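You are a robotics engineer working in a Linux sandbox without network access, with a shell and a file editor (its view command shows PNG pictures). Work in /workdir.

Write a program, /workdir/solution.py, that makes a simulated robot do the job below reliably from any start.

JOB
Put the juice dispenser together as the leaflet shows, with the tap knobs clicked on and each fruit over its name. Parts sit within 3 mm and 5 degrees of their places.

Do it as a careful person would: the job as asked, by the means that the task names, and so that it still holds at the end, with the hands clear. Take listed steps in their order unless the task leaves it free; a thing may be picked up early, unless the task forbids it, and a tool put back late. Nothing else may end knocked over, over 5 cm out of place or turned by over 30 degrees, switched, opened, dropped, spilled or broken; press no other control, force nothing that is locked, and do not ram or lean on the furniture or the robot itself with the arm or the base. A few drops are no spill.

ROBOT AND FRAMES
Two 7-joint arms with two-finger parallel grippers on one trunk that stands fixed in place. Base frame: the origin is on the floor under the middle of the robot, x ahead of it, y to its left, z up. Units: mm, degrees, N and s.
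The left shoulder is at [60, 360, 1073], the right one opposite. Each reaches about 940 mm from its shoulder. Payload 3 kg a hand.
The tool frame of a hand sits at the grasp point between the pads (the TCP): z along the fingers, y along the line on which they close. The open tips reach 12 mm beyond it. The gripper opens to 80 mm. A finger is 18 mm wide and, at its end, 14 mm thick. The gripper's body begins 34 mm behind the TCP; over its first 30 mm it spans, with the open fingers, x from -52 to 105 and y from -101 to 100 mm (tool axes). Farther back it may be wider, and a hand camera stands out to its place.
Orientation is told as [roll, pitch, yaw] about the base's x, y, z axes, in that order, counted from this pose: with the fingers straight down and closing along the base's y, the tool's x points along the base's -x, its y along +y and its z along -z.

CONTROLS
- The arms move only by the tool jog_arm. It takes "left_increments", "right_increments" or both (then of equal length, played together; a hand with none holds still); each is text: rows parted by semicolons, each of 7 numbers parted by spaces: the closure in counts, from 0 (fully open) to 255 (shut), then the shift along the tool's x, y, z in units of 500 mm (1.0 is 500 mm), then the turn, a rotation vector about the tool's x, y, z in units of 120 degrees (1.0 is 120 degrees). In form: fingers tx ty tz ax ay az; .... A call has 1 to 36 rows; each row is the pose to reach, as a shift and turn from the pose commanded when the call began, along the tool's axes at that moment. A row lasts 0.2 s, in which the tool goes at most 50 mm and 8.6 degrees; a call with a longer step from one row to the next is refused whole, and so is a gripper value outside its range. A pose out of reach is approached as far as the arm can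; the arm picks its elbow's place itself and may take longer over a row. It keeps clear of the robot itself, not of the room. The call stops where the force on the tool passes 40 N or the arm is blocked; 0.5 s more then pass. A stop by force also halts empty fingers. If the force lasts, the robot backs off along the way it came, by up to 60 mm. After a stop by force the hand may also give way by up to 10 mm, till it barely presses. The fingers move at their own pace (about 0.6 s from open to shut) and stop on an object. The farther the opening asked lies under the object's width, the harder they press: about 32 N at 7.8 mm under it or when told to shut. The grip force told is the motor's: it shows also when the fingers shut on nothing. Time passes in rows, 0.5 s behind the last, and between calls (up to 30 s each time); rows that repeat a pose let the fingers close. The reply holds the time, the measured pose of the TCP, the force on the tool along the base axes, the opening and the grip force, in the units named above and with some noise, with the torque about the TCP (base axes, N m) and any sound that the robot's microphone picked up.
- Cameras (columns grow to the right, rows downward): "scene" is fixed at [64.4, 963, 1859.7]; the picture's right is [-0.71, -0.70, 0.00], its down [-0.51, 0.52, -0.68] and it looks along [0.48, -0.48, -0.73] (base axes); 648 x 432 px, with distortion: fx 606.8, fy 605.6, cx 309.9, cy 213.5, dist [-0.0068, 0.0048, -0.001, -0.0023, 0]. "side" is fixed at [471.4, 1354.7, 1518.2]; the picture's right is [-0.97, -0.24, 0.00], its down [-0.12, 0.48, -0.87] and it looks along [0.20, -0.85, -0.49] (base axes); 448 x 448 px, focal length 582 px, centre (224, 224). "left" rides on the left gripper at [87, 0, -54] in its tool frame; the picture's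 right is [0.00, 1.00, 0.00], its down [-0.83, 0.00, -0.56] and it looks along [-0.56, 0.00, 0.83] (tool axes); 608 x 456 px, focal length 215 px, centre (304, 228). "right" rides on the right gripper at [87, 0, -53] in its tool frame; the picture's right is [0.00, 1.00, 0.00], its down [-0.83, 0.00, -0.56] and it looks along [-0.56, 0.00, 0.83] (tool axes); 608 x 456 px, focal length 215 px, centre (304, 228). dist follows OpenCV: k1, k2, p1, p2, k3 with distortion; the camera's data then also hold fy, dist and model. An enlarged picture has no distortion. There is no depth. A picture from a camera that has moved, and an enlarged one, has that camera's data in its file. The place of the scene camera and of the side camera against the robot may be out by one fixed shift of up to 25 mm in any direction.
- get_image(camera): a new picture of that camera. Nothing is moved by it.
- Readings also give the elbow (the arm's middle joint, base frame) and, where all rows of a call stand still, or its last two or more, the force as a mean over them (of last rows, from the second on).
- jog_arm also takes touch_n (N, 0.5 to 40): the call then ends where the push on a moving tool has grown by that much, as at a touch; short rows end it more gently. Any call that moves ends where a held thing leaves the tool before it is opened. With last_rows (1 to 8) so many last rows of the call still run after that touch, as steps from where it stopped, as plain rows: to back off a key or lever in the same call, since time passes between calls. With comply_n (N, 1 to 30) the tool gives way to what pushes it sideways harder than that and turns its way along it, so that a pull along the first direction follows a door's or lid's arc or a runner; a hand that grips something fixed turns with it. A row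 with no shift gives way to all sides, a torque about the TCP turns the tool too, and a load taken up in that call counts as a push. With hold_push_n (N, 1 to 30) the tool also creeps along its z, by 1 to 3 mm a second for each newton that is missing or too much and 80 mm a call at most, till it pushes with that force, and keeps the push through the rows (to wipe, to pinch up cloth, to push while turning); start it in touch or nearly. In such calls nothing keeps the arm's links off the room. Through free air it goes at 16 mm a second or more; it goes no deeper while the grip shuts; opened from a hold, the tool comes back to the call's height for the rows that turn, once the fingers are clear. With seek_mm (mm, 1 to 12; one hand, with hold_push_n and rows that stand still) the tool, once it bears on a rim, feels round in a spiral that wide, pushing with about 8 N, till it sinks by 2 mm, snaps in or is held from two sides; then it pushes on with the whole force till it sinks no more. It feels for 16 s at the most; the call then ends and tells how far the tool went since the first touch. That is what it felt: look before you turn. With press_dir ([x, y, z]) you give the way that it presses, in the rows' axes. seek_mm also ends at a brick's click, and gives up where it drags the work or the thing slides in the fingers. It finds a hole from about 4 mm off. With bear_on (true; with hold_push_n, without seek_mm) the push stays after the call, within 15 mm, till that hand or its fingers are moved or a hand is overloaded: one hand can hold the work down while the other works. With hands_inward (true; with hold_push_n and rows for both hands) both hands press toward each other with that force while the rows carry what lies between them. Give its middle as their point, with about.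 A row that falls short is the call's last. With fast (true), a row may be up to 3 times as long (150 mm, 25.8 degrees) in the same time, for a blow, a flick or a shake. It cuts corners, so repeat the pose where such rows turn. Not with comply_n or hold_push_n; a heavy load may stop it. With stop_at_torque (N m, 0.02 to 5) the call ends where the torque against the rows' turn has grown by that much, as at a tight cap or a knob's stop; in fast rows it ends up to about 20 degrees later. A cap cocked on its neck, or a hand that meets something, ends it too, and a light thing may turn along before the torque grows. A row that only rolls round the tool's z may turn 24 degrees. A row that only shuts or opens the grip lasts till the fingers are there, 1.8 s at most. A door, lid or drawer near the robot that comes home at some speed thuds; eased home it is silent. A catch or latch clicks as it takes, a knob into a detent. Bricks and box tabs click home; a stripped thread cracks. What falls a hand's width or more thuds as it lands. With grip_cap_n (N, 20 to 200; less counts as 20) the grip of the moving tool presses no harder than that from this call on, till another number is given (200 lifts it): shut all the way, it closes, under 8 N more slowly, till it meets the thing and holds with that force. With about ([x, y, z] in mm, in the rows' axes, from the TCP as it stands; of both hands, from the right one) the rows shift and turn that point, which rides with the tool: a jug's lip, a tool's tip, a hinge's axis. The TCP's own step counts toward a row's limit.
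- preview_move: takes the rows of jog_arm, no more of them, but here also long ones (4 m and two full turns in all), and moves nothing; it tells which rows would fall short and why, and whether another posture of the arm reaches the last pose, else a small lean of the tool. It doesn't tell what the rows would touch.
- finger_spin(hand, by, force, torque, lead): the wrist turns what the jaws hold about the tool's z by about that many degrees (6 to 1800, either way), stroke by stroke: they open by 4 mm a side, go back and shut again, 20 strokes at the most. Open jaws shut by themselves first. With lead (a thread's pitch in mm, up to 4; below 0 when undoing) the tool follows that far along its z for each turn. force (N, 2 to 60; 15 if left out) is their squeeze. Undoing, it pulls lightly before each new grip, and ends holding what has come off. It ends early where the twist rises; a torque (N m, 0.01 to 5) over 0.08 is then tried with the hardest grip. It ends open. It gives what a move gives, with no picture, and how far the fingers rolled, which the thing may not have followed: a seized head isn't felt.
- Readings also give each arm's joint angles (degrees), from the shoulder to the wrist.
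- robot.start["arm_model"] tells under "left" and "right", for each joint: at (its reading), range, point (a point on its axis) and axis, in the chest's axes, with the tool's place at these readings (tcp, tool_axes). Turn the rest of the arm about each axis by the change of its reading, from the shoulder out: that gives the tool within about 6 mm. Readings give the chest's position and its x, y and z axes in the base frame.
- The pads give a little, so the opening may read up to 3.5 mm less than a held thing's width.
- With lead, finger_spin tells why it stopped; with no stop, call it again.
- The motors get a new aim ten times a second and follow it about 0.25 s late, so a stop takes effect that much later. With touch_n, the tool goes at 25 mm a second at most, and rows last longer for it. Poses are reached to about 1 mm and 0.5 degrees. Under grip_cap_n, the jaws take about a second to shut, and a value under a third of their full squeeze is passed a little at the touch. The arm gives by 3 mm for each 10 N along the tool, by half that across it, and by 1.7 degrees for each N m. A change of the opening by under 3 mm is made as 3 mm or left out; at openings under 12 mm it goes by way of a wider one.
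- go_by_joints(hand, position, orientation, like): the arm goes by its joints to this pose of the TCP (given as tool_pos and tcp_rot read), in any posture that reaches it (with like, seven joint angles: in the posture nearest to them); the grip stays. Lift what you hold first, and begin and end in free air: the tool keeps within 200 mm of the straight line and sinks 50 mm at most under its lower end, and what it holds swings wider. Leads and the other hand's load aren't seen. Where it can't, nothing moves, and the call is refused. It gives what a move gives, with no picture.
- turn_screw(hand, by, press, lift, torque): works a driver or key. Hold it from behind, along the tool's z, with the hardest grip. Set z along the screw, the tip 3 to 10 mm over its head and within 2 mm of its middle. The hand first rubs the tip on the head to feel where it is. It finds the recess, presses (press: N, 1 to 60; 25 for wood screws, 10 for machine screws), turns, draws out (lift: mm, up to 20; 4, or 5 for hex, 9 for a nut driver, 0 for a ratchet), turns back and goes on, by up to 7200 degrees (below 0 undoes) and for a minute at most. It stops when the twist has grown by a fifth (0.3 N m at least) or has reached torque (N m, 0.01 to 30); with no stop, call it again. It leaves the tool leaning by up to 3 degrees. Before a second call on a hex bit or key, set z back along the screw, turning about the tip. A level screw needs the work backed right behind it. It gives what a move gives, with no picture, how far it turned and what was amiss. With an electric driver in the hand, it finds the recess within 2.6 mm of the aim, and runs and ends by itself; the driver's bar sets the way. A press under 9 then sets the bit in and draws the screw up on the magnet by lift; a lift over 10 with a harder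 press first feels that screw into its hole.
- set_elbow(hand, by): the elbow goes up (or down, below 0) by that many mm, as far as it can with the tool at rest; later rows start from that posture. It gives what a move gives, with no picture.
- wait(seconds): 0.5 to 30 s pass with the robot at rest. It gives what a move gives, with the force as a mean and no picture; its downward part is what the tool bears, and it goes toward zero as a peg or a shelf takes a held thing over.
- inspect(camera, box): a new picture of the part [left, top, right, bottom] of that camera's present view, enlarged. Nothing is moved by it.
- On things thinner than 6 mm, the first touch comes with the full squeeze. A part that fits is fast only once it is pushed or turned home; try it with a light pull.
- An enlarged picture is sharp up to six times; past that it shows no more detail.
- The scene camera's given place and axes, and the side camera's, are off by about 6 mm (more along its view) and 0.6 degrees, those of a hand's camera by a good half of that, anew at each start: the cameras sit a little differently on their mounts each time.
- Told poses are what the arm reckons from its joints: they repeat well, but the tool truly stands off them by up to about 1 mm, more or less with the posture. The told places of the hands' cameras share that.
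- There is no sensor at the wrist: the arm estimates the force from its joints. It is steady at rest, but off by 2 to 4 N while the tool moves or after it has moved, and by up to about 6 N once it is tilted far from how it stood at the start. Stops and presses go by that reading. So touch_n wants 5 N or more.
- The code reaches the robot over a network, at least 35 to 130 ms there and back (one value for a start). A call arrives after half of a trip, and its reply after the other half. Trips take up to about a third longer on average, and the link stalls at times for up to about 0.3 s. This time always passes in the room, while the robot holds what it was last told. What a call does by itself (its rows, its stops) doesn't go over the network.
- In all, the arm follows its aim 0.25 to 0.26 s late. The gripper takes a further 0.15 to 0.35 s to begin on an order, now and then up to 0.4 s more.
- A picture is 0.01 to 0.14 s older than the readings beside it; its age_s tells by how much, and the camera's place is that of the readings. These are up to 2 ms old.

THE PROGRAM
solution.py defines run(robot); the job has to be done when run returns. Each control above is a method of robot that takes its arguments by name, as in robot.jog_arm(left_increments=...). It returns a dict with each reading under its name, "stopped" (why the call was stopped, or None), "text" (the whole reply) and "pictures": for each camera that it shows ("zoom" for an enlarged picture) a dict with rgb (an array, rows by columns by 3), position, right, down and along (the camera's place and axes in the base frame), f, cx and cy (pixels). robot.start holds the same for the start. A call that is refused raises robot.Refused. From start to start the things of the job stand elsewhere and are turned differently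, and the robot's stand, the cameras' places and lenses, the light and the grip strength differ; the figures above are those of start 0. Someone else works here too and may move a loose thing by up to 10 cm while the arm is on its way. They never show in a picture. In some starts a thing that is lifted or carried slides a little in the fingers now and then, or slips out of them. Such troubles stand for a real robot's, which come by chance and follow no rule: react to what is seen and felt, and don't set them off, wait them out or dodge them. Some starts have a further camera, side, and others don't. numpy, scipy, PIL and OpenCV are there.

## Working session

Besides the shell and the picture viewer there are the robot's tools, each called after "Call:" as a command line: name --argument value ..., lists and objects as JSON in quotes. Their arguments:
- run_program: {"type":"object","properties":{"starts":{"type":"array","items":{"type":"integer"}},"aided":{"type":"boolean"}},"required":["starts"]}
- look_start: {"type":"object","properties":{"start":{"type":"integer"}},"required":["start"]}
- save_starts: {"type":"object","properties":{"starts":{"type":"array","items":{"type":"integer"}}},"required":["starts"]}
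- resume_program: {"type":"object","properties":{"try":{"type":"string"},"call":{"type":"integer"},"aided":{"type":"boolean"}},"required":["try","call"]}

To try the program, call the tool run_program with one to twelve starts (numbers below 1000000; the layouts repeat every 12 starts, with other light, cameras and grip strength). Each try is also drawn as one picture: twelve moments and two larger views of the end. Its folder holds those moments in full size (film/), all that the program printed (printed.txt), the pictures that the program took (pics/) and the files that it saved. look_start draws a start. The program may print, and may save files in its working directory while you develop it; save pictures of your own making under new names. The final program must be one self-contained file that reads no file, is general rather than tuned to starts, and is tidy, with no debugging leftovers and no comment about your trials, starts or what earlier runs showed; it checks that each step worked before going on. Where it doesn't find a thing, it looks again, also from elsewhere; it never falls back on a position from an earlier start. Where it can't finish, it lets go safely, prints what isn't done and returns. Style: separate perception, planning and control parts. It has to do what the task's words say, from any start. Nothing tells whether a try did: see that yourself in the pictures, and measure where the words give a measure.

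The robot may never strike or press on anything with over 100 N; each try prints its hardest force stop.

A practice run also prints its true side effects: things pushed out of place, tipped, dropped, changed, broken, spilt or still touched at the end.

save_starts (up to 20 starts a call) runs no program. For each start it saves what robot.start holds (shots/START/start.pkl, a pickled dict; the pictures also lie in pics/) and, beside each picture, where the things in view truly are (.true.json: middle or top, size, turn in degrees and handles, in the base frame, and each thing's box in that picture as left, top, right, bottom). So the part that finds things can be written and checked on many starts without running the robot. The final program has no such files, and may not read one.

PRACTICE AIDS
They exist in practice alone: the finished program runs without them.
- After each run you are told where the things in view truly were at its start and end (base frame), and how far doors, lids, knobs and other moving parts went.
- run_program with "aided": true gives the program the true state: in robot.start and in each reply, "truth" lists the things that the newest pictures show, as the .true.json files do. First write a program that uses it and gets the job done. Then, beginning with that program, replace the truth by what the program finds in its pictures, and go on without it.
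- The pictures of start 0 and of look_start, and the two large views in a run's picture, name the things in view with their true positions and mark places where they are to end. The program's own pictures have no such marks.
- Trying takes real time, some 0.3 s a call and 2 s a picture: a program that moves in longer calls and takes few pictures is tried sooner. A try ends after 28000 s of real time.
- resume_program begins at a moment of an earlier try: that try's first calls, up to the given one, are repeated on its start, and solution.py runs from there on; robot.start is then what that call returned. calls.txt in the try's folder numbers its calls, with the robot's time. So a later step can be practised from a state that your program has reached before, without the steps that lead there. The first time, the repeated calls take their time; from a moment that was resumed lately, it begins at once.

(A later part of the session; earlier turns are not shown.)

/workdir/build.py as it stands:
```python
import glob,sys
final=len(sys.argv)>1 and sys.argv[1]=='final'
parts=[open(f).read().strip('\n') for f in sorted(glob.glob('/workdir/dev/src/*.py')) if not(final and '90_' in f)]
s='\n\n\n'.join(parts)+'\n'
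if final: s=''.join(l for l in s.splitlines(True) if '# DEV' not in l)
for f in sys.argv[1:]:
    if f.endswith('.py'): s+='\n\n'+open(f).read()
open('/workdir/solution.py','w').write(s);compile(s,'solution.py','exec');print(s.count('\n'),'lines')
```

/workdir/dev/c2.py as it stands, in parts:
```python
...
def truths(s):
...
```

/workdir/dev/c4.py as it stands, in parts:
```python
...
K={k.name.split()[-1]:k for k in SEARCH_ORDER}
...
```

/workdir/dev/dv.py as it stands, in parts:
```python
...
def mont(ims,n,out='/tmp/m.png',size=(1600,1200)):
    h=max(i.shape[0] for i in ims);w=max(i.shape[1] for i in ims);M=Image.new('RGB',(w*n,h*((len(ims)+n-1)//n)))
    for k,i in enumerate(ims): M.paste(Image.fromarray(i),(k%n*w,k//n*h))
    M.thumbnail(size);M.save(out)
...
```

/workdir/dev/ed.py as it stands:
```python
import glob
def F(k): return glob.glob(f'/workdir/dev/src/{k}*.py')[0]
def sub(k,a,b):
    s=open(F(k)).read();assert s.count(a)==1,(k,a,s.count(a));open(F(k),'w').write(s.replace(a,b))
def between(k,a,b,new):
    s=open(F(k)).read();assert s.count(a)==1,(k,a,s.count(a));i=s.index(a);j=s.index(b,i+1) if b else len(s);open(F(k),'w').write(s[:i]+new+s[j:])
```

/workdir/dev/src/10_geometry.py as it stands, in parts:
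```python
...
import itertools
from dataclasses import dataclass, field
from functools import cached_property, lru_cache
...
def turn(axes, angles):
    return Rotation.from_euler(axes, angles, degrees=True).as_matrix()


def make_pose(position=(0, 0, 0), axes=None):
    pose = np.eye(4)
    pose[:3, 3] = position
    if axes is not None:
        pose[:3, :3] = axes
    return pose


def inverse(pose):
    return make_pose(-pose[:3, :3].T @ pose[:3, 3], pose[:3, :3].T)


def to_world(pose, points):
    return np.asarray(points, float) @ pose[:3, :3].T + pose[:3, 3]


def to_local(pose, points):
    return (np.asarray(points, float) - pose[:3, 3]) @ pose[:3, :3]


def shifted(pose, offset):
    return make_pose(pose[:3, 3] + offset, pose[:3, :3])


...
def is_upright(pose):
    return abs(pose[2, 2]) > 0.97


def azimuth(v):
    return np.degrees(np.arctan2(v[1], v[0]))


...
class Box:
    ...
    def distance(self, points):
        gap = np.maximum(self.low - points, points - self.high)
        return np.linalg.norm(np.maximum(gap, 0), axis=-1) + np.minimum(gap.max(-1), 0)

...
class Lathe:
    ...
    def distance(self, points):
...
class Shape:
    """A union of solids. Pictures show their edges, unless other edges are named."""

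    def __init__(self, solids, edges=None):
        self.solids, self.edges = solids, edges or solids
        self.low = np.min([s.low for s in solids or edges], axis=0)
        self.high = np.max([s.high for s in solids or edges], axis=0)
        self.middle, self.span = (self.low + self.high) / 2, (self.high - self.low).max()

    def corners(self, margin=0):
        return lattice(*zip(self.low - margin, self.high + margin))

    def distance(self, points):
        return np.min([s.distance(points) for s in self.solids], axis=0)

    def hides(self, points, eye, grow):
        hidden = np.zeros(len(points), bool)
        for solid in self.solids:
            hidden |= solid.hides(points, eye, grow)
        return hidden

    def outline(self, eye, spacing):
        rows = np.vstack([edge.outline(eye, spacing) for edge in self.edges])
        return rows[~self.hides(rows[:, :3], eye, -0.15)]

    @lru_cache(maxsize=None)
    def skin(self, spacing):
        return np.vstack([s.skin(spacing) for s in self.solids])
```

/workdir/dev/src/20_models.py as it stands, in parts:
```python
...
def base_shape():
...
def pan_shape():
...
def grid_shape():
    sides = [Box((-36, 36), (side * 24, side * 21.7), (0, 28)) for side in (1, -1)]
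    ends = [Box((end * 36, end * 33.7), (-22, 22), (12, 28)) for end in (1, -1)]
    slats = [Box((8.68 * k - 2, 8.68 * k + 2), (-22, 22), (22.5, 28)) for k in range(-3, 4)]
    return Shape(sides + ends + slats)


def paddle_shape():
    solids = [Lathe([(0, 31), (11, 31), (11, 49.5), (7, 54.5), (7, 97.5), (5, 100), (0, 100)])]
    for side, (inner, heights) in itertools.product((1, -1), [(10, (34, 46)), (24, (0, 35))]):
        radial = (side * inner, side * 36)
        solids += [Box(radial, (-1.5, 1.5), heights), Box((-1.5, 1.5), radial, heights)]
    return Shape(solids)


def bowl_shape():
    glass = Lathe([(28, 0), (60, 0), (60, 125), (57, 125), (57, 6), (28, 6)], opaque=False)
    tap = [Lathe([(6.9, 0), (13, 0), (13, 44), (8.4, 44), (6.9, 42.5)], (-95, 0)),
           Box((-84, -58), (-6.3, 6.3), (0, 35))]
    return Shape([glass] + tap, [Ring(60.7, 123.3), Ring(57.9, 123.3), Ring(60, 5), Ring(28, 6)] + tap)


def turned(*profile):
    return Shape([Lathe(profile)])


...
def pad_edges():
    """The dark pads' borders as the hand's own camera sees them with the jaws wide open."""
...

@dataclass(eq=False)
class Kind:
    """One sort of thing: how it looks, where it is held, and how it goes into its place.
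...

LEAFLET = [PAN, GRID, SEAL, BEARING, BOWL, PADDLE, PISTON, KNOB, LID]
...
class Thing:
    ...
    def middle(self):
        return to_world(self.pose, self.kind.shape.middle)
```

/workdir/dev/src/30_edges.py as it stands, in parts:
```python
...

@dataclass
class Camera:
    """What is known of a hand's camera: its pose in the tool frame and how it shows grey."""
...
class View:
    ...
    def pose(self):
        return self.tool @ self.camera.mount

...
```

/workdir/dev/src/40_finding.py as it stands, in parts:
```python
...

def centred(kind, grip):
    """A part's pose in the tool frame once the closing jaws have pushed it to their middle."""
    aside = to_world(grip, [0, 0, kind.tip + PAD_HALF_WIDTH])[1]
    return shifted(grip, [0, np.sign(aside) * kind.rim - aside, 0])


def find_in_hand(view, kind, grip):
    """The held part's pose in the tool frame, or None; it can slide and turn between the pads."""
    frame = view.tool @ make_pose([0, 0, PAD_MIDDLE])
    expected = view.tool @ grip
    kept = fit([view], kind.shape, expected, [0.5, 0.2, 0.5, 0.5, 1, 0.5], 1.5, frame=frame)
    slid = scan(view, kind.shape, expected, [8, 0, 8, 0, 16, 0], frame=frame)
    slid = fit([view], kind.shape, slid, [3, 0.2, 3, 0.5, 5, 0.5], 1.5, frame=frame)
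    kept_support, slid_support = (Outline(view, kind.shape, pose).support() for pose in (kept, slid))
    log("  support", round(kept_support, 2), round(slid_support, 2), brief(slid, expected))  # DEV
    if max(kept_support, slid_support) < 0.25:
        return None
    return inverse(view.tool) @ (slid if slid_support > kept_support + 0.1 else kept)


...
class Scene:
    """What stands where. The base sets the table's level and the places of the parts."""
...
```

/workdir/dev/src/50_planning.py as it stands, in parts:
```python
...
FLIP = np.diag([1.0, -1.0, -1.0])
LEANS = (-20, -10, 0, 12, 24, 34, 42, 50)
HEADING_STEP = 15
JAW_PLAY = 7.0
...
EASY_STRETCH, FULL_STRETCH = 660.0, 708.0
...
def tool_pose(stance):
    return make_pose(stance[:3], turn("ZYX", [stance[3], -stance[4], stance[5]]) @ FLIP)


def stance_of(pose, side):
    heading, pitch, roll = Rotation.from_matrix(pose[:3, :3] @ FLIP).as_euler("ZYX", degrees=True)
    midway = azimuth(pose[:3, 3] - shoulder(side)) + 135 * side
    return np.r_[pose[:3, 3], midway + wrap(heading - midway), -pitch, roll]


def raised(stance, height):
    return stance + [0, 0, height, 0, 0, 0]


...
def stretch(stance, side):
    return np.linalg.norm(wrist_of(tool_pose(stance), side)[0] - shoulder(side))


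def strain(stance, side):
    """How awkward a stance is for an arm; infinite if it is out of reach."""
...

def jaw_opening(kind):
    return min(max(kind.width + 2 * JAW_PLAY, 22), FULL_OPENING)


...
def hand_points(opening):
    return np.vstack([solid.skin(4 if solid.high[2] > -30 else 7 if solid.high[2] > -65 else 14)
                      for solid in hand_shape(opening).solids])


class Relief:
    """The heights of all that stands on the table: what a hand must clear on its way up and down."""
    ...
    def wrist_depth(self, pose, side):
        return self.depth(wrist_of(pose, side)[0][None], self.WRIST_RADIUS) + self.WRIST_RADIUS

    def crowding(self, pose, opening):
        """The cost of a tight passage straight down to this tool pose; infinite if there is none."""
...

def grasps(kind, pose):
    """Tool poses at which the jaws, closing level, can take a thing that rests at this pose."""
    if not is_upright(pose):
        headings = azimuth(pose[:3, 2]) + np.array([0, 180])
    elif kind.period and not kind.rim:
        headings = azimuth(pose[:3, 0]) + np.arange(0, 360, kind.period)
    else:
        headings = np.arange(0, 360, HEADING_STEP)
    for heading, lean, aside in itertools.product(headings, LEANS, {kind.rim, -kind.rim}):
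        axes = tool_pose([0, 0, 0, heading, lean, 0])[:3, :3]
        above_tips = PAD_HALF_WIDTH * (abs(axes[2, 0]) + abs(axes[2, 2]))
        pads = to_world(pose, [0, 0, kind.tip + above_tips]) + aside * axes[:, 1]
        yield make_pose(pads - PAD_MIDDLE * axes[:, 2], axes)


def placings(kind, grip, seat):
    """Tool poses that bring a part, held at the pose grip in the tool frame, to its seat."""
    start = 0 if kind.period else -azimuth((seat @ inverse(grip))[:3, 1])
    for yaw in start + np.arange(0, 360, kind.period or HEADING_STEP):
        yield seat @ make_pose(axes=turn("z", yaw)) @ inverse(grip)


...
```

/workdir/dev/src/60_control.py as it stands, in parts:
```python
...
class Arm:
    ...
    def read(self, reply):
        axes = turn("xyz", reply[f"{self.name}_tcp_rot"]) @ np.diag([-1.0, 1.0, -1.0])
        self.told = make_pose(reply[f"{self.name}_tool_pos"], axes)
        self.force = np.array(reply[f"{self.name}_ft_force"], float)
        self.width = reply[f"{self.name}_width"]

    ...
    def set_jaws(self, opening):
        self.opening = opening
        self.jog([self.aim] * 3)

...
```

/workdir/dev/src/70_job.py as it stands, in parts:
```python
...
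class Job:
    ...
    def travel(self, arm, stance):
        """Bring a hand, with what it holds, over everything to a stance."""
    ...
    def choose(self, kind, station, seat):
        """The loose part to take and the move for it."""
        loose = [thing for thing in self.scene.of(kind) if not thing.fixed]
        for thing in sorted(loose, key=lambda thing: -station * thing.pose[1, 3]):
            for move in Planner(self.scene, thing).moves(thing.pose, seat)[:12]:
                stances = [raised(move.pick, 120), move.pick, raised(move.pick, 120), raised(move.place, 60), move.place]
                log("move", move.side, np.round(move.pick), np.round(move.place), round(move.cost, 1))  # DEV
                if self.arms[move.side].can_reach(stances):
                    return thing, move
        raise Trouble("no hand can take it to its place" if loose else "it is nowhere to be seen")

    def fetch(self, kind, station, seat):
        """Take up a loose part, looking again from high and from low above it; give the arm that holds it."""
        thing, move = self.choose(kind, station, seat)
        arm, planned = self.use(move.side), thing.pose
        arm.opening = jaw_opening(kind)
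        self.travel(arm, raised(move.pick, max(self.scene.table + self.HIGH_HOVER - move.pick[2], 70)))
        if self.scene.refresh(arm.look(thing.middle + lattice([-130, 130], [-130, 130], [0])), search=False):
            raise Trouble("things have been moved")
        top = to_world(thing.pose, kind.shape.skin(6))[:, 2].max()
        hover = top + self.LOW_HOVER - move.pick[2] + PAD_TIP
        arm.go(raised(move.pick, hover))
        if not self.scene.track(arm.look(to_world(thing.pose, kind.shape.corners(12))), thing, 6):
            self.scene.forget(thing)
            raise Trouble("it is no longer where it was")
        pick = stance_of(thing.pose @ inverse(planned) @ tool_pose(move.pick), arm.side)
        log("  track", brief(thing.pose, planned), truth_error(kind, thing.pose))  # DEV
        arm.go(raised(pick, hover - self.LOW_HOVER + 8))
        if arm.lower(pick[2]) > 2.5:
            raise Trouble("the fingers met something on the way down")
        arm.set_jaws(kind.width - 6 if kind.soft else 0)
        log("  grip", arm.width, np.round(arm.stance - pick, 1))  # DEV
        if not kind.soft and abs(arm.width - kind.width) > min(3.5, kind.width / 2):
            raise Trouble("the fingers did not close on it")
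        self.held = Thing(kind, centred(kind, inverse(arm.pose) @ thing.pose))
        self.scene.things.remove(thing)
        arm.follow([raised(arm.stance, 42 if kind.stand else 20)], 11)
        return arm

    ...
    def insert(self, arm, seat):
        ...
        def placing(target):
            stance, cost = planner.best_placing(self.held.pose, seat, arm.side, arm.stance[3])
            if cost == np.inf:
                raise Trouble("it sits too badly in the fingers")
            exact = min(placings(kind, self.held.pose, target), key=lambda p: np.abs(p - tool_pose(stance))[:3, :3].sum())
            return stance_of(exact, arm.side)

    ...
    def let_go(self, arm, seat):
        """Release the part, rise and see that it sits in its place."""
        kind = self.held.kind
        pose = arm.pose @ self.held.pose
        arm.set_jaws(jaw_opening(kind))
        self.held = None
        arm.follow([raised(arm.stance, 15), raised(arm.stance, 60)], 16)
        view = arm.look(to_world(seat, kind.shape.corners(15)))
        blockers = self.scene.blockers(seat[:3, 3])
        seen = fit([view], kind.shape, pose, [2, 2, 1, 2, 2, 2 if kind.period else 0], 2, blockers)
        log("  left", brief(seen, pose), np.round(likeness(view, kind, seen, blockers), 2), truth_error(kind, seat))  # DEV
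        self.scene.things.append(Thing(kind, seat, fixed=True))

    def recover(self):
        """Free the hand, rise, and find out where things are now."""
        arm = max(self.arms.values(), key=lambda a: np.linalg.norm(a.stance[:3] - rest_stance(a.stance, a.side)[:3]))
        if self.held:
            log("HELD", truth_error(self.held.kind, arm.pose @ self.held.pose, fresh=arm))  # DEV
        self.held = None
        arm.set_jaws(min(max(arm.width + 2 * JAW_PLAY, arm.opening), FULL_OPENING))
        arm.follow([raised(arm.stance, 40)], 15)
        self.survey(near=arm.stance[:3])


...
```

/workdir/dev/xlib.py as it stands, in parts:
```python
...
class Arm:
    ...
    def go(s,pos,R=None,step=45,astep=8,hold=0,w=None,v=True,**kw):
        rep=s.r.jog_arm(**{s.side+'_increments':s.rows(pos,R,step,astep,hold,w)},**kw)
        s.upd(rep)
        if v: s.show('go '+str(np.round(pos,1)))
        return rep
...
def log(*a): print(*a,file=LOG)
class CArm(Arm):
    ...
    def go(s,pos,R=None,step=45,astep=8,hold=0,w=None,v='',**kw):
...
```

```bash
            if not in_block and other.kind.shape.distance(middle[None])[0] < 15 \\
                    and np.all((middle > other.kind.shape.low) & (middle < other.kind.shape.high)):
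                return True
        return False
''')
sub('50','''def is_upright(pose):
    return abs(pose[2, 2]) > 0.97


''','')
sub('10','def azimuth(v)','''def is_upright(pose):
    return abs(pose[2, 2]) > 0.97


def azimuth(v)''')
sub('20','SEARCH_ORDER = ','CARRIERS = {GRID: PAN, PISTON: BOWL, KNOB: PISTON, MANGO: LID, LIME: LID}\nSEARCH_ORDER = ')
sub('50','EASY_STRETCH, FULL','SURVEY_SPOTS = [[(55, 340), (-110, 340)], [(-110, 500), (55, 480), (-130, 220), (80, 220), (-130, 60)]]\nEASY_STRETCH, FULL')
EOF
cat > dev/p1.py <<'EOF'
exec(open('/workdir/dev/c4.py').read())
for s in map(int,sys.argv[1:]):
    sc=Scene(make_pose([775,Y0[s],740]));T=truths(s);print('start',s,len(T))
    sc.things+=[Thing(K[n],p,n=='block') for n,p in T]+[Thing(KNOB,make_pose([703,Y0[s]+k*207,740])) for k in(1,-1)]
    for kind,st in [(k,st) for k in LEAFLET for st in(1,-1)]+[(MANGO,1),(LIME,-1)]:
        t=time.time();L=[t for t in sc.of(kind) if not t.fixed];seat=sc.seat(kind,st)
        if L:
            th=max(L,key=lambda t:st*t.pose[1,3]);P=Planner(sc,th);M=P.moves(th.pose,seat);sc.things.remove(th)
            if M: m=M[0];print(kind.name.ljust(9),st,'n',len(M),'arm',m.side,m.pick[:5].round(),m.place[:4].round(),'cost %.1f'%m.cost,[(P.relief.crowding(tool_pose(x),jaw_opening(kind)),round(stretch(x,m.side))) for x in(m.pick,m.place)],'%.1fs'%(time.time()-t))
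            else: print(kind.name,st,'NONE')
        sc.things.append(Thing(kind,seat,True))
EOF
python3 dev/p1.py 2 & python3 dev/p1.py 7 > /tmp/o7; wait; cat /tmp/o7
```

```text
start 2 20
drip pan  1 n 4 arm 1 [625. 208. 763. 211. -20.] [658.  72. 769. 180.] cost 2.3 [(0.4, 472), (0.4, 535)] 0.7s
drip pan  -1 n 4 arm -1 [ 629. -202.  763. -182.  -20.] [ 658.  -72.  769. -180.] cost 8.6 [(7.0, 463), (0.4, 535)] 0.6s
drip grid 1 n 4 arm 1 [604. 297. 775.   1.  50.] [657.  72. 785.   0.] cost 1.1 [(0.0, 404), (0.0, 499)] 0.6s
drip grid -1 n 1 arm -1 [ 628. -284.  774. -164.  -20.] [ 658.  -72.  784. -180.] cost 1.6 [(0.0, 441), (0.4, 531)] 0.6s
seal      1 n 21 arm 1 [590. 388. 756.  15.  42.] [773.  72. 886.   0.] cost 7.6 [(0.0, 394), (7.0, 578)] 1.1s
seal      -1 n 5 arm -1 [ 637. -379.  756.  -45.   42.] [773. -72. 886.   0.] cost 11.6 [(3.0, 445), (7.0, 578)] 1.1s
bearing   1 n 75 arm 1 [657. 463. 757.   0.  24.] [774.  72. 937. -15.] cost 1.8 [(0.0, 471), (1.2, 606)] 1.1s
bearing   -1 n 153 arm -1 [ 570. -360.  757.    0.   24.] [774. -72. 937.  15.] cost 1.2 [(0.0, 382), (1.2, 606)] 1.0s
bowl      1 n 85 arm 1 [849. 298. 858.   0.  24.] [774. 130. 988.   0.] cost 0.1 [(0.0, 630), (0.0, 593)] 1.2s
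bowl      -1 n 81 arm -1 [ 849. -298.  858.    0.   24.] [ 774. -130.  988.    0.] cost 0.1 [(0.0, 630), (0.0, 593)] 1.3s
paddle    1 n 20 arm 1 [701. 396. 836.  -3.  24.] [774.  72. 985.   0.] cost 0.2 [(0.0, 485), (0.0, 614)] 0.7s
paddle    -1 n 19 arm -1 [ 732. -419.  836.   -9.   24.] [774. -72. 985.   0.] cost 0.1 [(0.0, 517), (0.0, 614)] 0.7s
piston    1 n 43 arm 1 [712. 305. 792.   0.  24.] [679.  72. 931. -15.] cost 0.4 [(0.4, 506), (0.0, 519)] 1.1s
piston    -1 n 32 arm -1 [ 712. -305.  792.    0.   24.] [679. -72. 931.  15.] cost 0.4 [(0.4, 506), (0.0, 519)] 1.1s
knob      1 n 14 arm 1 [702. 207. 761. -15.  24.] [679.  72. 947. -15.] cost 3.4 [(3.0, 520), (0.4, 520)] 1.0s
knob      -1 n 13 arm -1 [ 702. -207.  761.   15.   24.] [679. -72. 947.  15.] cost 3.4 [(3.0, 520), (0.4, 520)] 1.0s
lid       1 n 55 arm 1 [847. 424. 770.   0.  24.] [ 774.   72. 1018.  -15.] cost 0.0 [(0.0, 643), (0.0, 614)] 0.9s
lid       -1 n 19 arm -1 [ 889. -397.  770.    0.   34.] [ 773.  -72. 1018.   15.] cost 0.2 [(0.0, 666), (0.0, 585)] 0.8s
mango     1 n 28 arm -1 [ 755. -305.  797.    0.   42.] [ 773.   71. 1042.   30.] cost 1.2 [(0.0, 526), (0.0, 633)] 1.0s
lime      -1 n 49 arm 1 [755. 305. 794.   0.  42.] [ 773.  -71. 1039.  -15.] cost 1.3 [(0.0, 527), (0.0, 637)] 1.0s
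start 7 20
drip pan 1 NONE
drip pan -1 NONE
drip grid 1 n 1 arm 1 [632. 470. 774. 181. -20.] [658. 272. 784. 180.] cost 1.5 [(0.0, 450), (0.4, 469)] 0.6s
drip grid -1 n 6 arm 1 [624. -81. 774. 182. -20.] [658. 128. 784. 180.] cost 2.8 [(0.0, 591), (0.4, 508)] 0.6s
seal      1 n 12 arm 1 [614. 546. 756.  30.  42.] [773. 272. 886.   0.] cost 7.4 [(0.0, 440), (7.0, 523)] 1.1s
seal      -1 n 24 arm 1 [ 609. -181.  756.  -45.   50.] [773. 126. 886.  45.] cost 8.6 [(0.0, 610), (3.0, 611)] 1.3s
bearing   1 n 53 arm 1 [740. 707. 756.  30.  12.] [774. 272. 936.  15.] cost 1.7 [(0.4, 648), (1.2, 596)] 1.0s
bearing   -1 n 67 arm -1 [ 596. -253.  757.    0.   42.] [773. 127. 937.  30.] cost 3.2 [(0.0, 407), (1.2, 661)] 1.0s
bowl      1 n 94 arm 1 [834. 496. 858.  15.  24.] [759. 328. 988.  15.] cost 0.1 [(0.0, 624), (0.0, 543)] 1.2s
bowl      -1 n 17 arm -1 [863. -97. 858.  15.  42.] [788.  71. 988.  15.] cost 1.3 [(0.0, 653), (0.0, 646)] 1.2s
paddle    1 n 17 arm 1 [712. 615. 835. 256.  12.] [775. 273. 984. 270.] cost 0.4 [(0.0, 639), (0.0, 638)] 0.7s
paddle -1 NONE
piston    1 n 35 arm 1 [712. 505. 792.  15.  24.] [679. 272. 931.  -0.] cost 0.4 [(0.4, 519), (0.0, 461)] 1.1s
piston    -1 n 69 arm 1 [ 712. -105.  792.  -15.   24.] [679. 128. 931.  -0.] cost 1.9 [(0.4, 653), (0.0, 501)] 1.2s
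knob      1 n 10 arm 1 [701. 407. 761.   0.  42.] [678. 272. 947.  -0.] cost 3.9 [(3.0, 490), (0.4, 422)] 1.0s
knob      -1 n 18 arm 1 [702.  -7. 761.  15.  24.] [679. 128. 947. -15.] cost 3.9 [(3.0, 615), (0.4, 497)] 1.1s
lid       1 n 3 arm 1 [899. 612. 770.  15.  42.] [ 773.  272. 1018.    0.] cost 6.1 [(0.0, 704), (0.0, 517)] 0.8s
lid       -1 n 11 arm -1 [ 875. -210.  770.    0.   42.] [ 773.  127. 1018.   30.] cost 2.4 [(0.0, 659), (0.0, 661)] 0.8s
mango     1 n 24 arm 1 [ 756. -104.  797.  -30.   34.] [ 773.  272. 1042.   -0.] cost 1.5 [(0.0, 666), (0.0, 539)] 1.0s
lime      -1 n 101 arm 1 [756. 505. 794.  15.  24.] [ 774.  128. 1039.  -15.] cost 0.1 [(0.0, 561), (0.0, 598)] 1.0s
```

```bash
cd /workdir && cat > dev/p2.py <<'EOF'
exec(open('/workdir/dev/c4.py').read())
ims=[]
for s in range(12):
    sc=Scene(make_pose([775,Y0[s],740]));sc.things+=[Thing(K[n],p,n=='block') for n,p in truths(s)]
    H=Relief(sc).heights-740;H=H[550-170:550+150,550-360:550+360][::-1,::-1]
    im=cv2.applyColorMap((np.sqrt(np.clip(H,0,200)/200)*255).astype(np.uint8),cv2.COLORMAP_VIRIDIS)[...,::-1].copy();cv2.putText(im,str(s),(5,25),0,.8,(255,255,255),2);im[-2:]=255;im[:,-2:]=255;ims.append(im)
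mont(ims,3,size=(2000,1400))
EOF
python3 dev/p2.py
```

```text
(no output)
```

View /tmp/m.png

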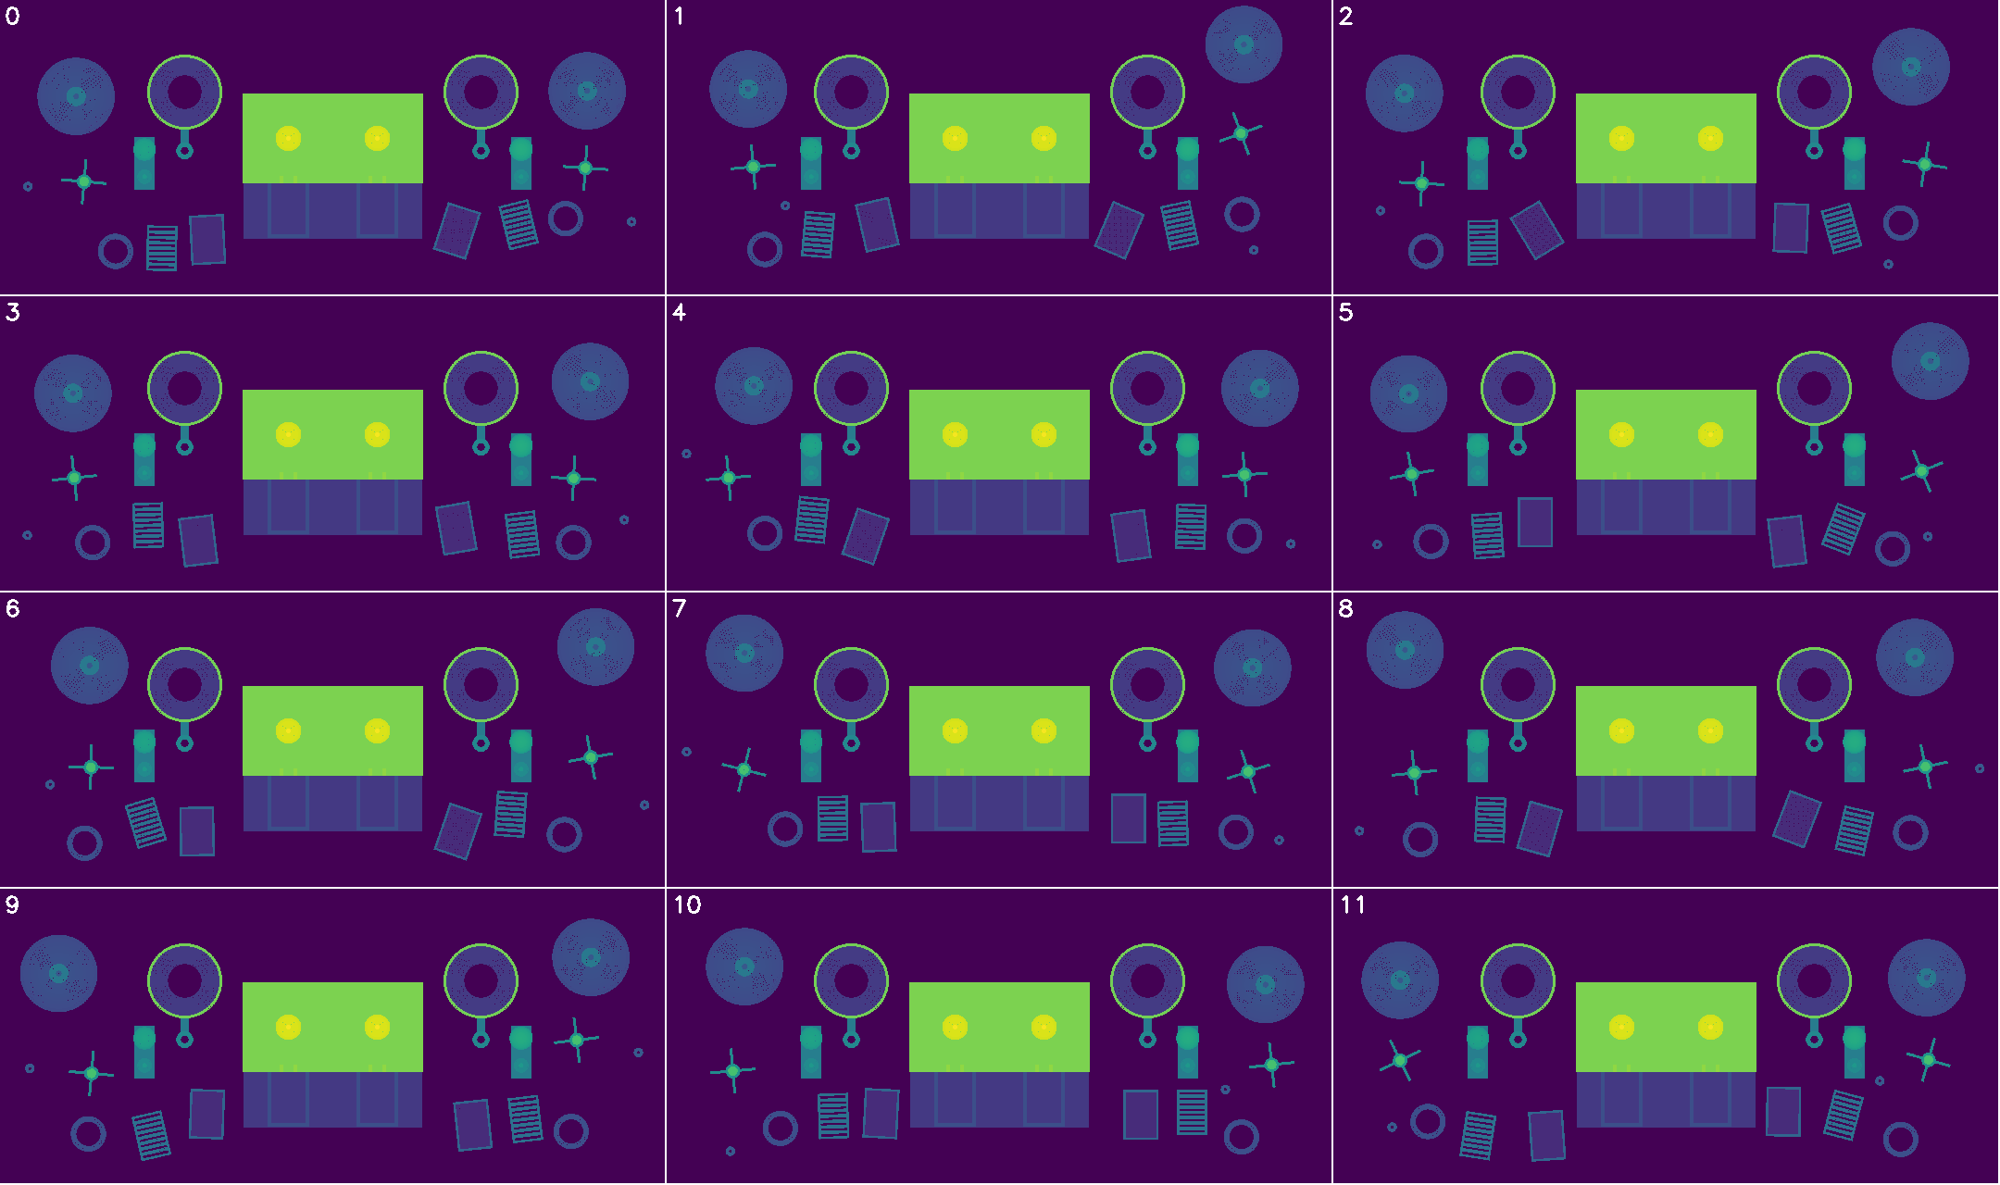

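```bash
cd /workdir && python3 - <<'EOF'
exec(open('/workdir/dev/ed.py').read())
between('20','@dataclass(eq=False)\nclass Kind','LEAFLET = ','''@dataclass(frozen=True)
class Hold:
    """A way to hold a part: the jaws close on this width, with their tips this high above its foot.

    They may stand off its axis, aside (as they close) or along (across that); cost ranks the holds.
    """

    width: float
    tip: float
    aside: float = 0
    along: float = 0
    cost: float = 0

    def opening(self, play):
        return max(self.width + 2 * play, 14)


@dataclass(eq=False)
class Kind:
    """One sort of thing: how it looks, how it is held, and how it goes into its place.

    period: the turn about its axis after which it is the same again (0 if it is round)
    stand: how high it stands in a block's hole, if it comes in one
    seat: its place, from the foot of its station's post at table level
    entry: how far above the seat it can first touch; press: the push that seats it, in N
    tight: it is a push fit; soft: it squashes in a firm grip
    """

    name: str
    shape: Shape
    colour: str
    holds: list = ()
    count: int = 2
    period: float = 0
    stand: float = 0
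    seat: tuple = ()
    entry: float = 0
    press: float = 8
    tight: bool = False
    soft: bool = False


PADS = pad_edges()
BASE = Kind("base", base_shape(), "white", count=1, period=360)
BLOCK = Kind("block", Shape([Box((-42, 42), (-16, 16), (0, 36))]), "brown", period=180)
PAN = Kind("drip pan", pan_shape(), "dark",
           [Hold(56, 8.5), Hold(56, 8.5, along=14, cost=0.6), Hold(2.5, 8.5, aside=26.7, cost=2.5),
            Hold(2.5, 8.5, aside=26.7, along=14, cost=3)], period=180, seat=(-115.5, 0, 6), entry=6)
GRID = Kind("drip grid", grid_shape(), "white", [Hold(48, 20), Hold(48, 20, along=12, cost=1)],
            period=180, seat=(-115.5, 0, 10), entry=18)
SEAL = Kind("seal", turned((21.3, 0), (26.5, 0), (28, 1.5), (28, 10), (26, 12), (21.8, 12), (20.3, 10.5),
                           (20.3, 1.5)), "blue", [Hold(55.5, 1.5)],
            seat=(0, 0, 130), entry=50, press=22, tight=True, soft=True)
BEARING = Kind("bearing", turned((4.3, 0), (6.2, 0), (7, 0.8), (7, 14.7), (6, 16), (4.3, 16), (3.2, 14.8),
                                 (3.2, 1.2)), "black", [Hold(13.5, 2.5)],
               seat=(0, 0, 180), entry=17, press=28, tight=True)
BOWL = Kind("bowl", bowl_shape(), "glass", [Hold(3, 103, aside=58.3)],
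            period=360, seat=(0, 0, 130), entry=13, press=12)
PADDLE = Kind("paddle", paddle_shape(), "white", [Hold(13.5, 81), Hold(13.5, 87, cost=1.5)],
              period=90, seat=(0, 0, 149), entry=16)
PISTON = Kind("piston", turned((0, 0), (5, 0), (6.6, 2), (6.6, 34), (11, 34), (11, 44.5), (3, 44.5), (3, 53.5),
                               (1.8, 55), (0, 55)), "steel", [Hold(21.5, 35.3)],
              stand=2, seat=(-95, 0, 140.7), entry=34, press=16, tight=True)
KNOB = Kind("knob", turned((0, 0), (12, 0), (12, 11), (14, 13), (14, 21.2), (9.3, 25.3), (0, 25.5)), "red",
            [Hold(27.5, 6), Hold(27.5, 11, cost=1)], seat=(-95, 0, 186), entry=10, press=30, tight=True)
LID = Kind("lid", turned((0, 0), (52, 0), (56, 7), (62, 7), (62, 10), (15, 13), (15, 33), (7.3, 33), (5.35, 31),
                         (5.35, 15), (0, 15)), "dark", [Hold(29.5, 15), Hold(29.5, 20, cost=1)],
           seat=(0, 0, 248), entry=7)
LIME = Kind("lime", turned((0, 0), (5, 0), (5, 18), (10, 18), (16.5, 24), (17.6, 36), (13.2, 45.3), (5, 50),
                           (0, 51)), "green", [Hold(34.5, 21)], count=1, stand=18, seat=(0, 0, 263), entry=18)
MANGO = Kind("mango", turned((0, 0), (5, 0), (5, 18), (10, 18), (16.5, 25), (18.2, 39), (14, 52), (5, 58.5),
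                             (0, 59)), "orange", [Hold(36, 24)], count=1, stand=18, seat=(0, 0, 263), entry=18)

''')
between('40','def centred(','def find_in_hand','''def centred(grip, hold):
    """A part's pose in the tool frame once the closing jaws have pushed it to their middle."""
    aside = to_world(grip, [0, 0, hold.tip + PAD_HALF_WIDTH])[1]
    return shifted(grip, [0, np.sign(aside) * hold.aside - aside, 0])


''')
between('50','def jaw_opening','@lru_cache','')
sub('50','JAW_PLAY = 7.0\n','PLAY_COSTS = ((7.0, 0.0), (4.0, 1.0))\n')
sub('50','(-20, -10, 0, 12, 24, 34, 42, 50)','(-20, -10, 0, 12, 22, 30, 38, 44, 50)')
between('50','def grasps(','def placings','''def grasps(kind, pose, hold):
    """Tool poses at which the jaws, closing level, can take a thing that rests at this pose."""
    if not is_upright(pose):
        headings = azimuth(pose[:3, 2]) + np.array([0, 180])
    else:
        headings = azimuth(pose[:3, 0]) + np.arange(0, 360, kind.period % 360 or HEADING_STEP)
    offsets = set(itertools.product((hold.along, -hold.along), (hold.aside, -hold.aside), [0]))
    for heading, lean, offset in itertools.product(headings, LEANS, offsets):
        axes = tool_pose([0, 0, 0, heading, lean, 0])[:3, :3]
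        above_tips = PAD_HALF_WIDTH * (abs(axes[2, 0]) + abs(axes[2, 2]))
        pads = to_world(pose, [0, 0, hold.tip + above_tips]) + turn("z", heading) @ offset
        yield make_pose(pads - PAD_MIDDLE * axes[:, 2], axes)


''')
between('50','@dataclass\nclass Move',None,'''@dataclass(order=True)
class Access:
    """A stance at a part, how far the jaws may open there, and how awkward it is."""

    cost: float
    stance: np.ndarray = field(compare=False)
    opening: float = field(compare=False)


@dataclass
class Move:
    cost: float
    side: int
    hold: Hold
    pick: Access
    place: Access


class Planner:
    """Chooses how to take one thing and how to put it down."""

    def __init__(self, scene, thing):
        self.kind, self.relief = thing.kind, Relief(scene, without=thing)
        self.rated = {}

    def access(self, pose, side, hold):
        """Rate a tool pose together with the way down to it."""
        key = side, hold.width, *np.round(pose[:3, 3]), *np.round(pose[:3, :2] * 50).ravel()
        if key not in self.rated:
            stance = stance_of(pose, side)
            cost = max(strain(stance, side), strain(raised(stance, 110), side))
            cost += max(self.relief.wrist_depth(pose, side), 0) / 3
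            options = [Access(cost + extra + self.relief.crowding(pose, hold.opening(play)), stance, hold.opening(play))
                       for play, extra in PLAY_COSTS if cost < np.inf]
            self.rated[key] = min(options, default=Access(np.inf, stance, 0))
        return self.rated[key]

    def best_placing(self, grip, hold, seat, side, heading):
        options = [self.access(pose, side, hold) for pose in placings(self.kind, grip, seat)]
        return min(replace(option, cost=option.cost + ((option.stance[3] - heading) / 110) ** 2) for option in options)

    def moves(self, pose, seat):
        """The ways to take the thing from this pose to the seat, best first."""
        moves = []
        palm = hand_points(0)[hand_points(0)[:, 2] <= -34]
        for hold, side in itertools.product(self.kind.holds, (1, -1)):
            for tool in grasps(self.kind, pose, hold):
                pick, grip = self.access(tool, side, hold), inverse(tool) @ pose
                if pick.cost < np.inf and self.kind.shape.distance(to_local(grip, palm)).min() > 3:
                    place = self.best_placing(grip, hold, seat, side, pick.stance[3])
                    crossing = max(-side * pick.stance[1], -side * place.stance[1], 0) / 80
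                    cost = hold.cost + pick.cost + place.cost + crossing + ((pick.stance[4] - 22) / 40) ** 2
                    moves.append(Move(cost, side, hold, pick, place))
        return sorted((move for move in moves if move.cost < np.inf), key=lambda move: move.cost)
''')
sub('10','import dataclass, field','import dataclass, field, replace')
sub('70','''                stances = [raised(move.pick, 120), move.pick, raised(move.pick, 120), raised(move.place, 60), move.place]
                log("move", move.side, np.round(move.pick), np.round(move.place), round(move.cost, 1))  # DEV
''','''                pick, place = move.pick.stance, move.place.stance
                stances = [raised(pick, 120), pick, raised(pick, 120), raised(place, 60), place]
                log("move", move.side, np.round(pick), np.round(place), round(move.cost, 1), *vars(move.hold).values(), move.pick.opening)  # DEV
''')
sub('70','''        arm, planned = self.use(move.side), thing.pose
        arm.opening = jaw_opening(kind)
        self.travel(arm, raised(move.pick, max(self.scene.table + self.HIGH_HOVER - move.pick[2], 70)))''','''        arm, planned, pick, hold = self.use(move.side), thing.pose, move.pick.stance, move.hold
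        arm.opening = move.pick.opening
        self.travel(arm, raised(pick, max(self.scene.table + self.HIGH_HOVER - pick[2], 70)))''')
sub('70','''move.pick[2] + PAD_TIP
        arm.go(raised(move.pick, hover))''','''pick[2] + PAD_TIP
        arm.go(raised(pick, hover))''')
sub('70','tool_pose(move.pick)','tool_pose(pick)')
sub('70','kind.width - 6','hold.width - 6')
sub('70','abs(arm.width - kind.width) > min(3.5, kind.width / 2)','not max(hold.width - 3.5, hold.width / 3) < arm.width < hold.width + 2.5')
sub('70','self.held = Thing(kind, centred(kind, inverse(arm.pose) @ thing.pose))','self.held, self.hold = Thing(kind, centred(inverse(arm.pose) @ thing.pose, hold)), hold')
sub('70','''            stance, cost = planner.best_placing(self.held.pose, seat, arm.side, arm.stance[3])
            if cost == np.inf:''','''            self.place = planner.best_placing(self.held.pose, self.hold, seat, arm.side, arm.stance[3])
            stance = self.place.stance
            if self.place.cost == np.inf:''')
sub('70','arm.set_jaws(jaw_opening(kind))','arm.set_jaws(self.place.opening)')
sub('70','2 * JAW_PLAY','12')
s=open('dev/p1.py').read()
s=s.replace("m.pick[:5].round(),m.place[:4].round()","m.pick.stance[3:5].round(),m.place.stance[3].round(),kind.holds.index(m.hold)").replace("(P.relief.crowding(tool_pose(x),jaw_opening(kind)),round(stretch(x,m.side)))","(P.relief.crowding(tool_pose(x.stance),x.opening),x.opening,round(stretch(x.stance,m.side)))").replace("if M: m=M[0];print","if M and M[0].cost<2.5: pass\n            elif M: m=M[0];print")
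open('dev/p1.py','w').write(s)
EOF
python3 dev/p1.py 0 1 2 3 4 5 & python3 dev/p1.py 6 7 8 9 10 11 > /tmp/o7; wait; cat /tmp/o7
```

```text
start 0 20
drip pan  1 n 15 arm 1 [183. -10.] 180.0 3 cost 4.1 [(0.0, 16.5, 440), (0.4, 16.5, 516)] 1.4s
seal      1 n 17 arm 1 [ 7. 44.] -15.0 0 cost 7.5 [(0.0, 69.5, 402), (7.0, 69.5, 539)] 1.5s
seal      -1 n 13 arm -1 [-1. 44.] 30.0 0 cost 7.8 [(0.0, 69.5, 444), (7.0, 69.5, 612)] 1.3s
knob      -1 n 42 arm -1 [15. 30.] 15.0 1 cost 2.7 [(1.2, 41.5, 538), (0.0, 41.5, 554)] 2.2s
mango     1 n 17 arm -1 [15. 50.] 30.0 0 cost 4.1 [(0.0, 50.0, 539), (0.0, 50.0, 675)] 1.0s
start 1 20
seal      1 n 23 arm 1 [14. 44.] -15.0 0 cost 7.5 [(0.0, 69.5, 397), (7.0, 69.5, 571)] 1.3s
seal      -1 n 10 arm -1 [-16.  44.] 15.0 0 cost 7.9 [(0.4, 69.5, 446), (7.0, 69.5, 571)] 1.3s
lid       -1 n 24 arm -1 [-11.  38.] 15.0 0 cost 2.5 [(0.0, 43.5, 697), (0.0, 43.5, 576)] 1.0s
start 2 20
drip pan  -1 n 49 arm -1 [-182.  -10.] -180.0 1 cost 2.9 [(1.2, 70.0, 473), (0.4, 70.0, 545)] 1.5s
seal      1 n 18 arm 1 [12. 44.] -15.0 0 cost 7.4 [(0.0, 69.5, 395), (7.0, 69.5, 571)] 1.2s
seal      -1 n 6 arm -1 [-39.  44.] 15.0 0 cost 11.4 [(3.0, 69.5, 439), (7.0, 69.5, 571)] 1.2s
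start 3 20
drip pan  1 n 34 arm 1 [ 7. 50.] 0.0 1 cost 2.7 [(1.2, 70.0, 393), (0.0, 70.0, 459)] 1.3s
seal      1 n 20 arm 1 [25. 44.] -15.0 0 cost 7.5 [(0.0, 69.5, 413), (7.0, 69.5, 539)] 1.4s
seal      -1 n 26 arm -1 [ 9. 44.] 30.0 0 cost 7.7 [(0.0, 69.5, 406), (7.0, 69.5, 612)] 1.4s
knob      -1 n 42 arm -1 [15. 30.] 15.0 1 cost 2.7 [(1.2, 41.5, 538), (0.0, 41.5, 554)] 2.4s
mango     1 n 17 arm -1 [15. 50.] 30.0 0 cost 4.1 [(0.0, 50.0, 539), (0.0, 50.0, 675)] 1.1s
start 4 20
drip pan  1 n 40 arm 1 [161. -20.] 180.0 0 cost 2.8 [(1.2, 70.0, 439), (0.4, 70.0, 535)] 1.5s
seal      1 n 12 arm 1 [ 1. 44.] -15.0 0 cost 7.4 [(0.0, 69.5, 415), (7.0, 69.5, 571)] 1.4s
seal      -1 n 10 arm -1 [-9. 44.] 15.0 0 cost 7.8 [(0.4, 69.5, 412), (7.0, 69.5, 571)] 1.3s
start 5 20
drip pan  1 n 12 arm 1 [180. -10.] 180.0 3 cost 4.1 [(0.0, 16.5, 458), (0.4, 16.5, 516)] 1.0s
drip pan  -1 n 44 arm -1 [-173.  -10.] -180.0 1 cost 4.2 [(1.2, 64.0, 484), (0.4, 70.0, 596)] 1.5s
seal      1 n 16 arm 1 [23. 44.] -15.0 0 cost 7.5 [(0.0, 69.5, 414), (7.0, 69.5, 539)] 1.3s
seal      -1 n 28 arm -1 [-12.  44.] 30.0 0 cost 8.5 [(0.4, 69.5, 398), (7.0, 69.5, 612)] 1.5s
paddle    -1 n 26 arm -1 [-68.  22.] 0.0 0 cost 2.5 [(0.0, 27.5, 552), (0.0, 27.5, 666)] 0.8s
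knob      -1 n 42 arm -1 [15. 30.] 15.0 1 cost 2.7 [(1.2, 41.5, 538), (0.0, 41.5, 554)] 2.1s
mango     1 n 17 arm -1 [15. 50.] 30.0 0 cost 4.1 [(0.0, 50.0, 539), (0.0, 50.0, 675)] 1.0s
start 6 20
drip pan  1 n 19 arm 1 [ 1. 50.] 0.0 2 cost 3.8 [(0.0, 16.5, 416), (0.4, 16.5, 479)] 1.3s
drip pan  -1 n 56 arm -1 [-199.  -10.] -180.0 1 cost 2.5 [(0.4, 70.0, 500), (0.4, 70.0, 596)] 1.9s
seal      1 n 22 arm 1 [18. 44.] -15.0 0 cost 7.4 [(0.0, 69.5, 412), (7.0, 69.5, 539)] 1.5s
seal      -1 n 24 arm -1 [ 5. 44.] 30.0 0 cost 7.7 [(0.0, 69.5, 413), (7.0, 69.5, 612)] 1.5s
knob      -1 n 42 arm -1 [15. 30.] 15.0 1 cost 2.7 [(1.2, 41.5, 538), (0.0, 41.5, 554)] 2.2s
mango     1 n 17 arm -1 [15. 50.] 30.0 0 cost 4.1 [(0.0, 50.0, 539), (0.0, 50.0, 675)] 1.1s
start 7 20
drip pan  1 n 14 arm 1 [ 2. 50.] 0.0 2 cost 3.5 [(0.0, 16.5, 421), (0.4, 16.5, 457)] 1.0s
drip pan  -1 n 20 arm 1 [180. -10.] 180.0 3 cost 4.1 [(0.0, 16.5, 551), (0.4, 16.5, 513)] 1.1s
drip grid -1 n 24 arm 1 [182. -20.] 180.0 0 cost 2.8 [(0.0, 62.0, 591), (0.4, 62.0, 508)] 0.9s
seal      1 n 11 arm 1 [28. 44.] -0.0 0 cost 7.5 [(0.0, 69.5, 441), (7.0, 69.5, 521)] 1.3s
seal      -1 n 24 arm 1 [-43.  50.] 45.0 0 cost 8.6 [(0.0, 69.5, 610), (3.0, 69.5, 611)] 1.6s
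bearing   -1 n 88 arm -1 [ 2. 44.] 30.0 0 cost 3.2 [(0.0, 27.5, 408), (1.2, 27.5, 658)] 1.5s
paddle    -1 n 9 arm -1 [18. 38.] 0.0 0 cost 8.0 [(0.0, 27.5, 486), (3.0, 27.5, 686)] 0.9s
knob      -1 n 45 arm 1 [15. 30.] -15.0 1 cost 2.9 [(1.2, 41.5, 606), (0.0, 41.5, 481)] 2.3s
lid       1 n 12 arm 1 [26. 38.] 0.0 0 cost 3.9 [(0.0, 43.5, 708), (0.0, 43.5, 525)] 0.9s
lid       -1 n 18 arm -1 [ 2. 44.] 30.0 0 cost 2.6 [(0.4, 43.5, 658), (0.0, 43.5, 658)] 1.1s
start 8 20
drip pan  1 n 6 arm 1 [164. -10.] 180.0 3 cost 4.1 [(0.0, 16.5, 435), (0.4, 16.5, 516)] 1.0s
drip pan  -1 n 56 arm -1 [-201.  -10.] -180.0 1 cost 2.5 [(0.4, 70.0, 515), (0.4, 70.0, 596)] 1.6s
seal      1 n 20 arm 1 [21. 44.] -15.0 0 cost 7.4 [(0.0, 69.5, 415), (7.0, 69.5, 539)] 1.3s
seal      -1 n 22 arm -1 [ 5. 44.] 30.0 0 cost 7.7 [(0.0, 69.5, 414), (7.0, 69.5, 612)] 1.3s
bearing   -1 n 58 arm -1 [-139.  -20.] -150.0 0 cost 3.2 [(0.0, 27.5, 540), (1.2, 27.5, 660)] 1.1s
knob      -1 n 42 arm -1 [15. 30.] 15.0 1 cost 2.7 [(1.2, 41.5, 538), (0.0, 41.5, 554)] 2.2s
mango     1 n 17 arm -1 [15. 50.] 30.0 0 cost 4.1 [(0.0, 50.0, 539), (0.0, 50.0, 675)] 1.0s
start 9 20
drip pan  -1 n 53 arm -1 [-174.  -20.] -180.0 0 cost 4.2 [(1.2, 64.0, 474), (0.4, 70.0, 586)] 1.9s
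seal      1 n 15 arm 1 [21. 44.] -15.0 0 cost 7.4 [(0.0, 69.5, 417), (7.0, 69.5, 539)] 1.4s
seal      -1 n 31 arm -1 [ 5. 44.] 30.0 0 cost 7.7 [(0.0, 69.5, 411), (7.0, 69.5, 612)] 1.4s
bearing   -1 n 63 arm -1 [-151.  -20.] -150.0 0 cost 3.1 [(0.0, 27.5, 550), (1.2, 27.5, 660)] 1.1s
knob      -1 n 42 arm -1 [15. 30.] 15.0 1 cost 2.7 [(1.2, 41.5, 538), (0.0, 41.5, 554)] 2.4s
mango     1 n 17 arm -1 [15. 50.] 30.0 0 cost 4.1 [(0.0, 50.0, 539), (0.0, 50.0, 675)] 1.1s
start 10 20
drip pan  1 n 18 arm 1 [177. -10.] 180.0 3 cost 4.1 [(0.0, 16.5, 486), (0.4, 16.5, 558)] 1.2s
drip pan  -1 n 40 arm -1 [-180.  -10.] -180.0 3 cost 4.1 [(0.0, 16.5, 475), (0.4, 16.5, 558)] 1.4s
seal      1 n 13 arm 1 [-2. 44.] -15.0 0 cost 7.3 [(0.0, 69.5, 411), (7.0, 69.5, 571)] 1.4s
seal      -1 n 19 arm -1 [-9. 44.] 15.0 0 cost 7.4 [(0.0, 69.5, 400), (7.0, 69.5, 571)] 1.4s
start 11 20
seal      1 n 11 arm 1 [48. 44.] -15.0 0 cost 8.8 [(0.4, 69.5, 436), (7.0, 69.5, 539)] 1.4s
seal      -1 n 30 arm -1 [ 4. 44.] 30.0 0 cost 7.7 [(0.0, 69.5, 401), (7.0, 69.5, 612)] 1.5s
bearing   -1 n 3 arm -1 [-101.  -20.] -150.0 0 cost 10.5 [(7.0, 27.5, 543), (1.2, 27.5, 660)] 1.1s
knob      -1 n 42 arm -1 [15. 30.] 15.0 1 cost 2.7 [(1.2, 41.5, 538), (0.0, 41.5, 554)] 2.1s
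mango     1 n 17 arm -1 [15. 50.] 30.0 0 cost 4.1 [(0.0, 50.0, 539), (0.0, 50.0, 675)] 1.0s
```

```bash
cd /workdir && python3 - <<'EOF'
exec(open('/workdir/dev/ed.py').read())
sub('20','[Hold(13.5, 2.5)]','[Hold(13.5, 2.5), Hold(13.5, 7.5, cost=1.5)]')
EOF
python3 build.py
```

```text
1567 lines
```

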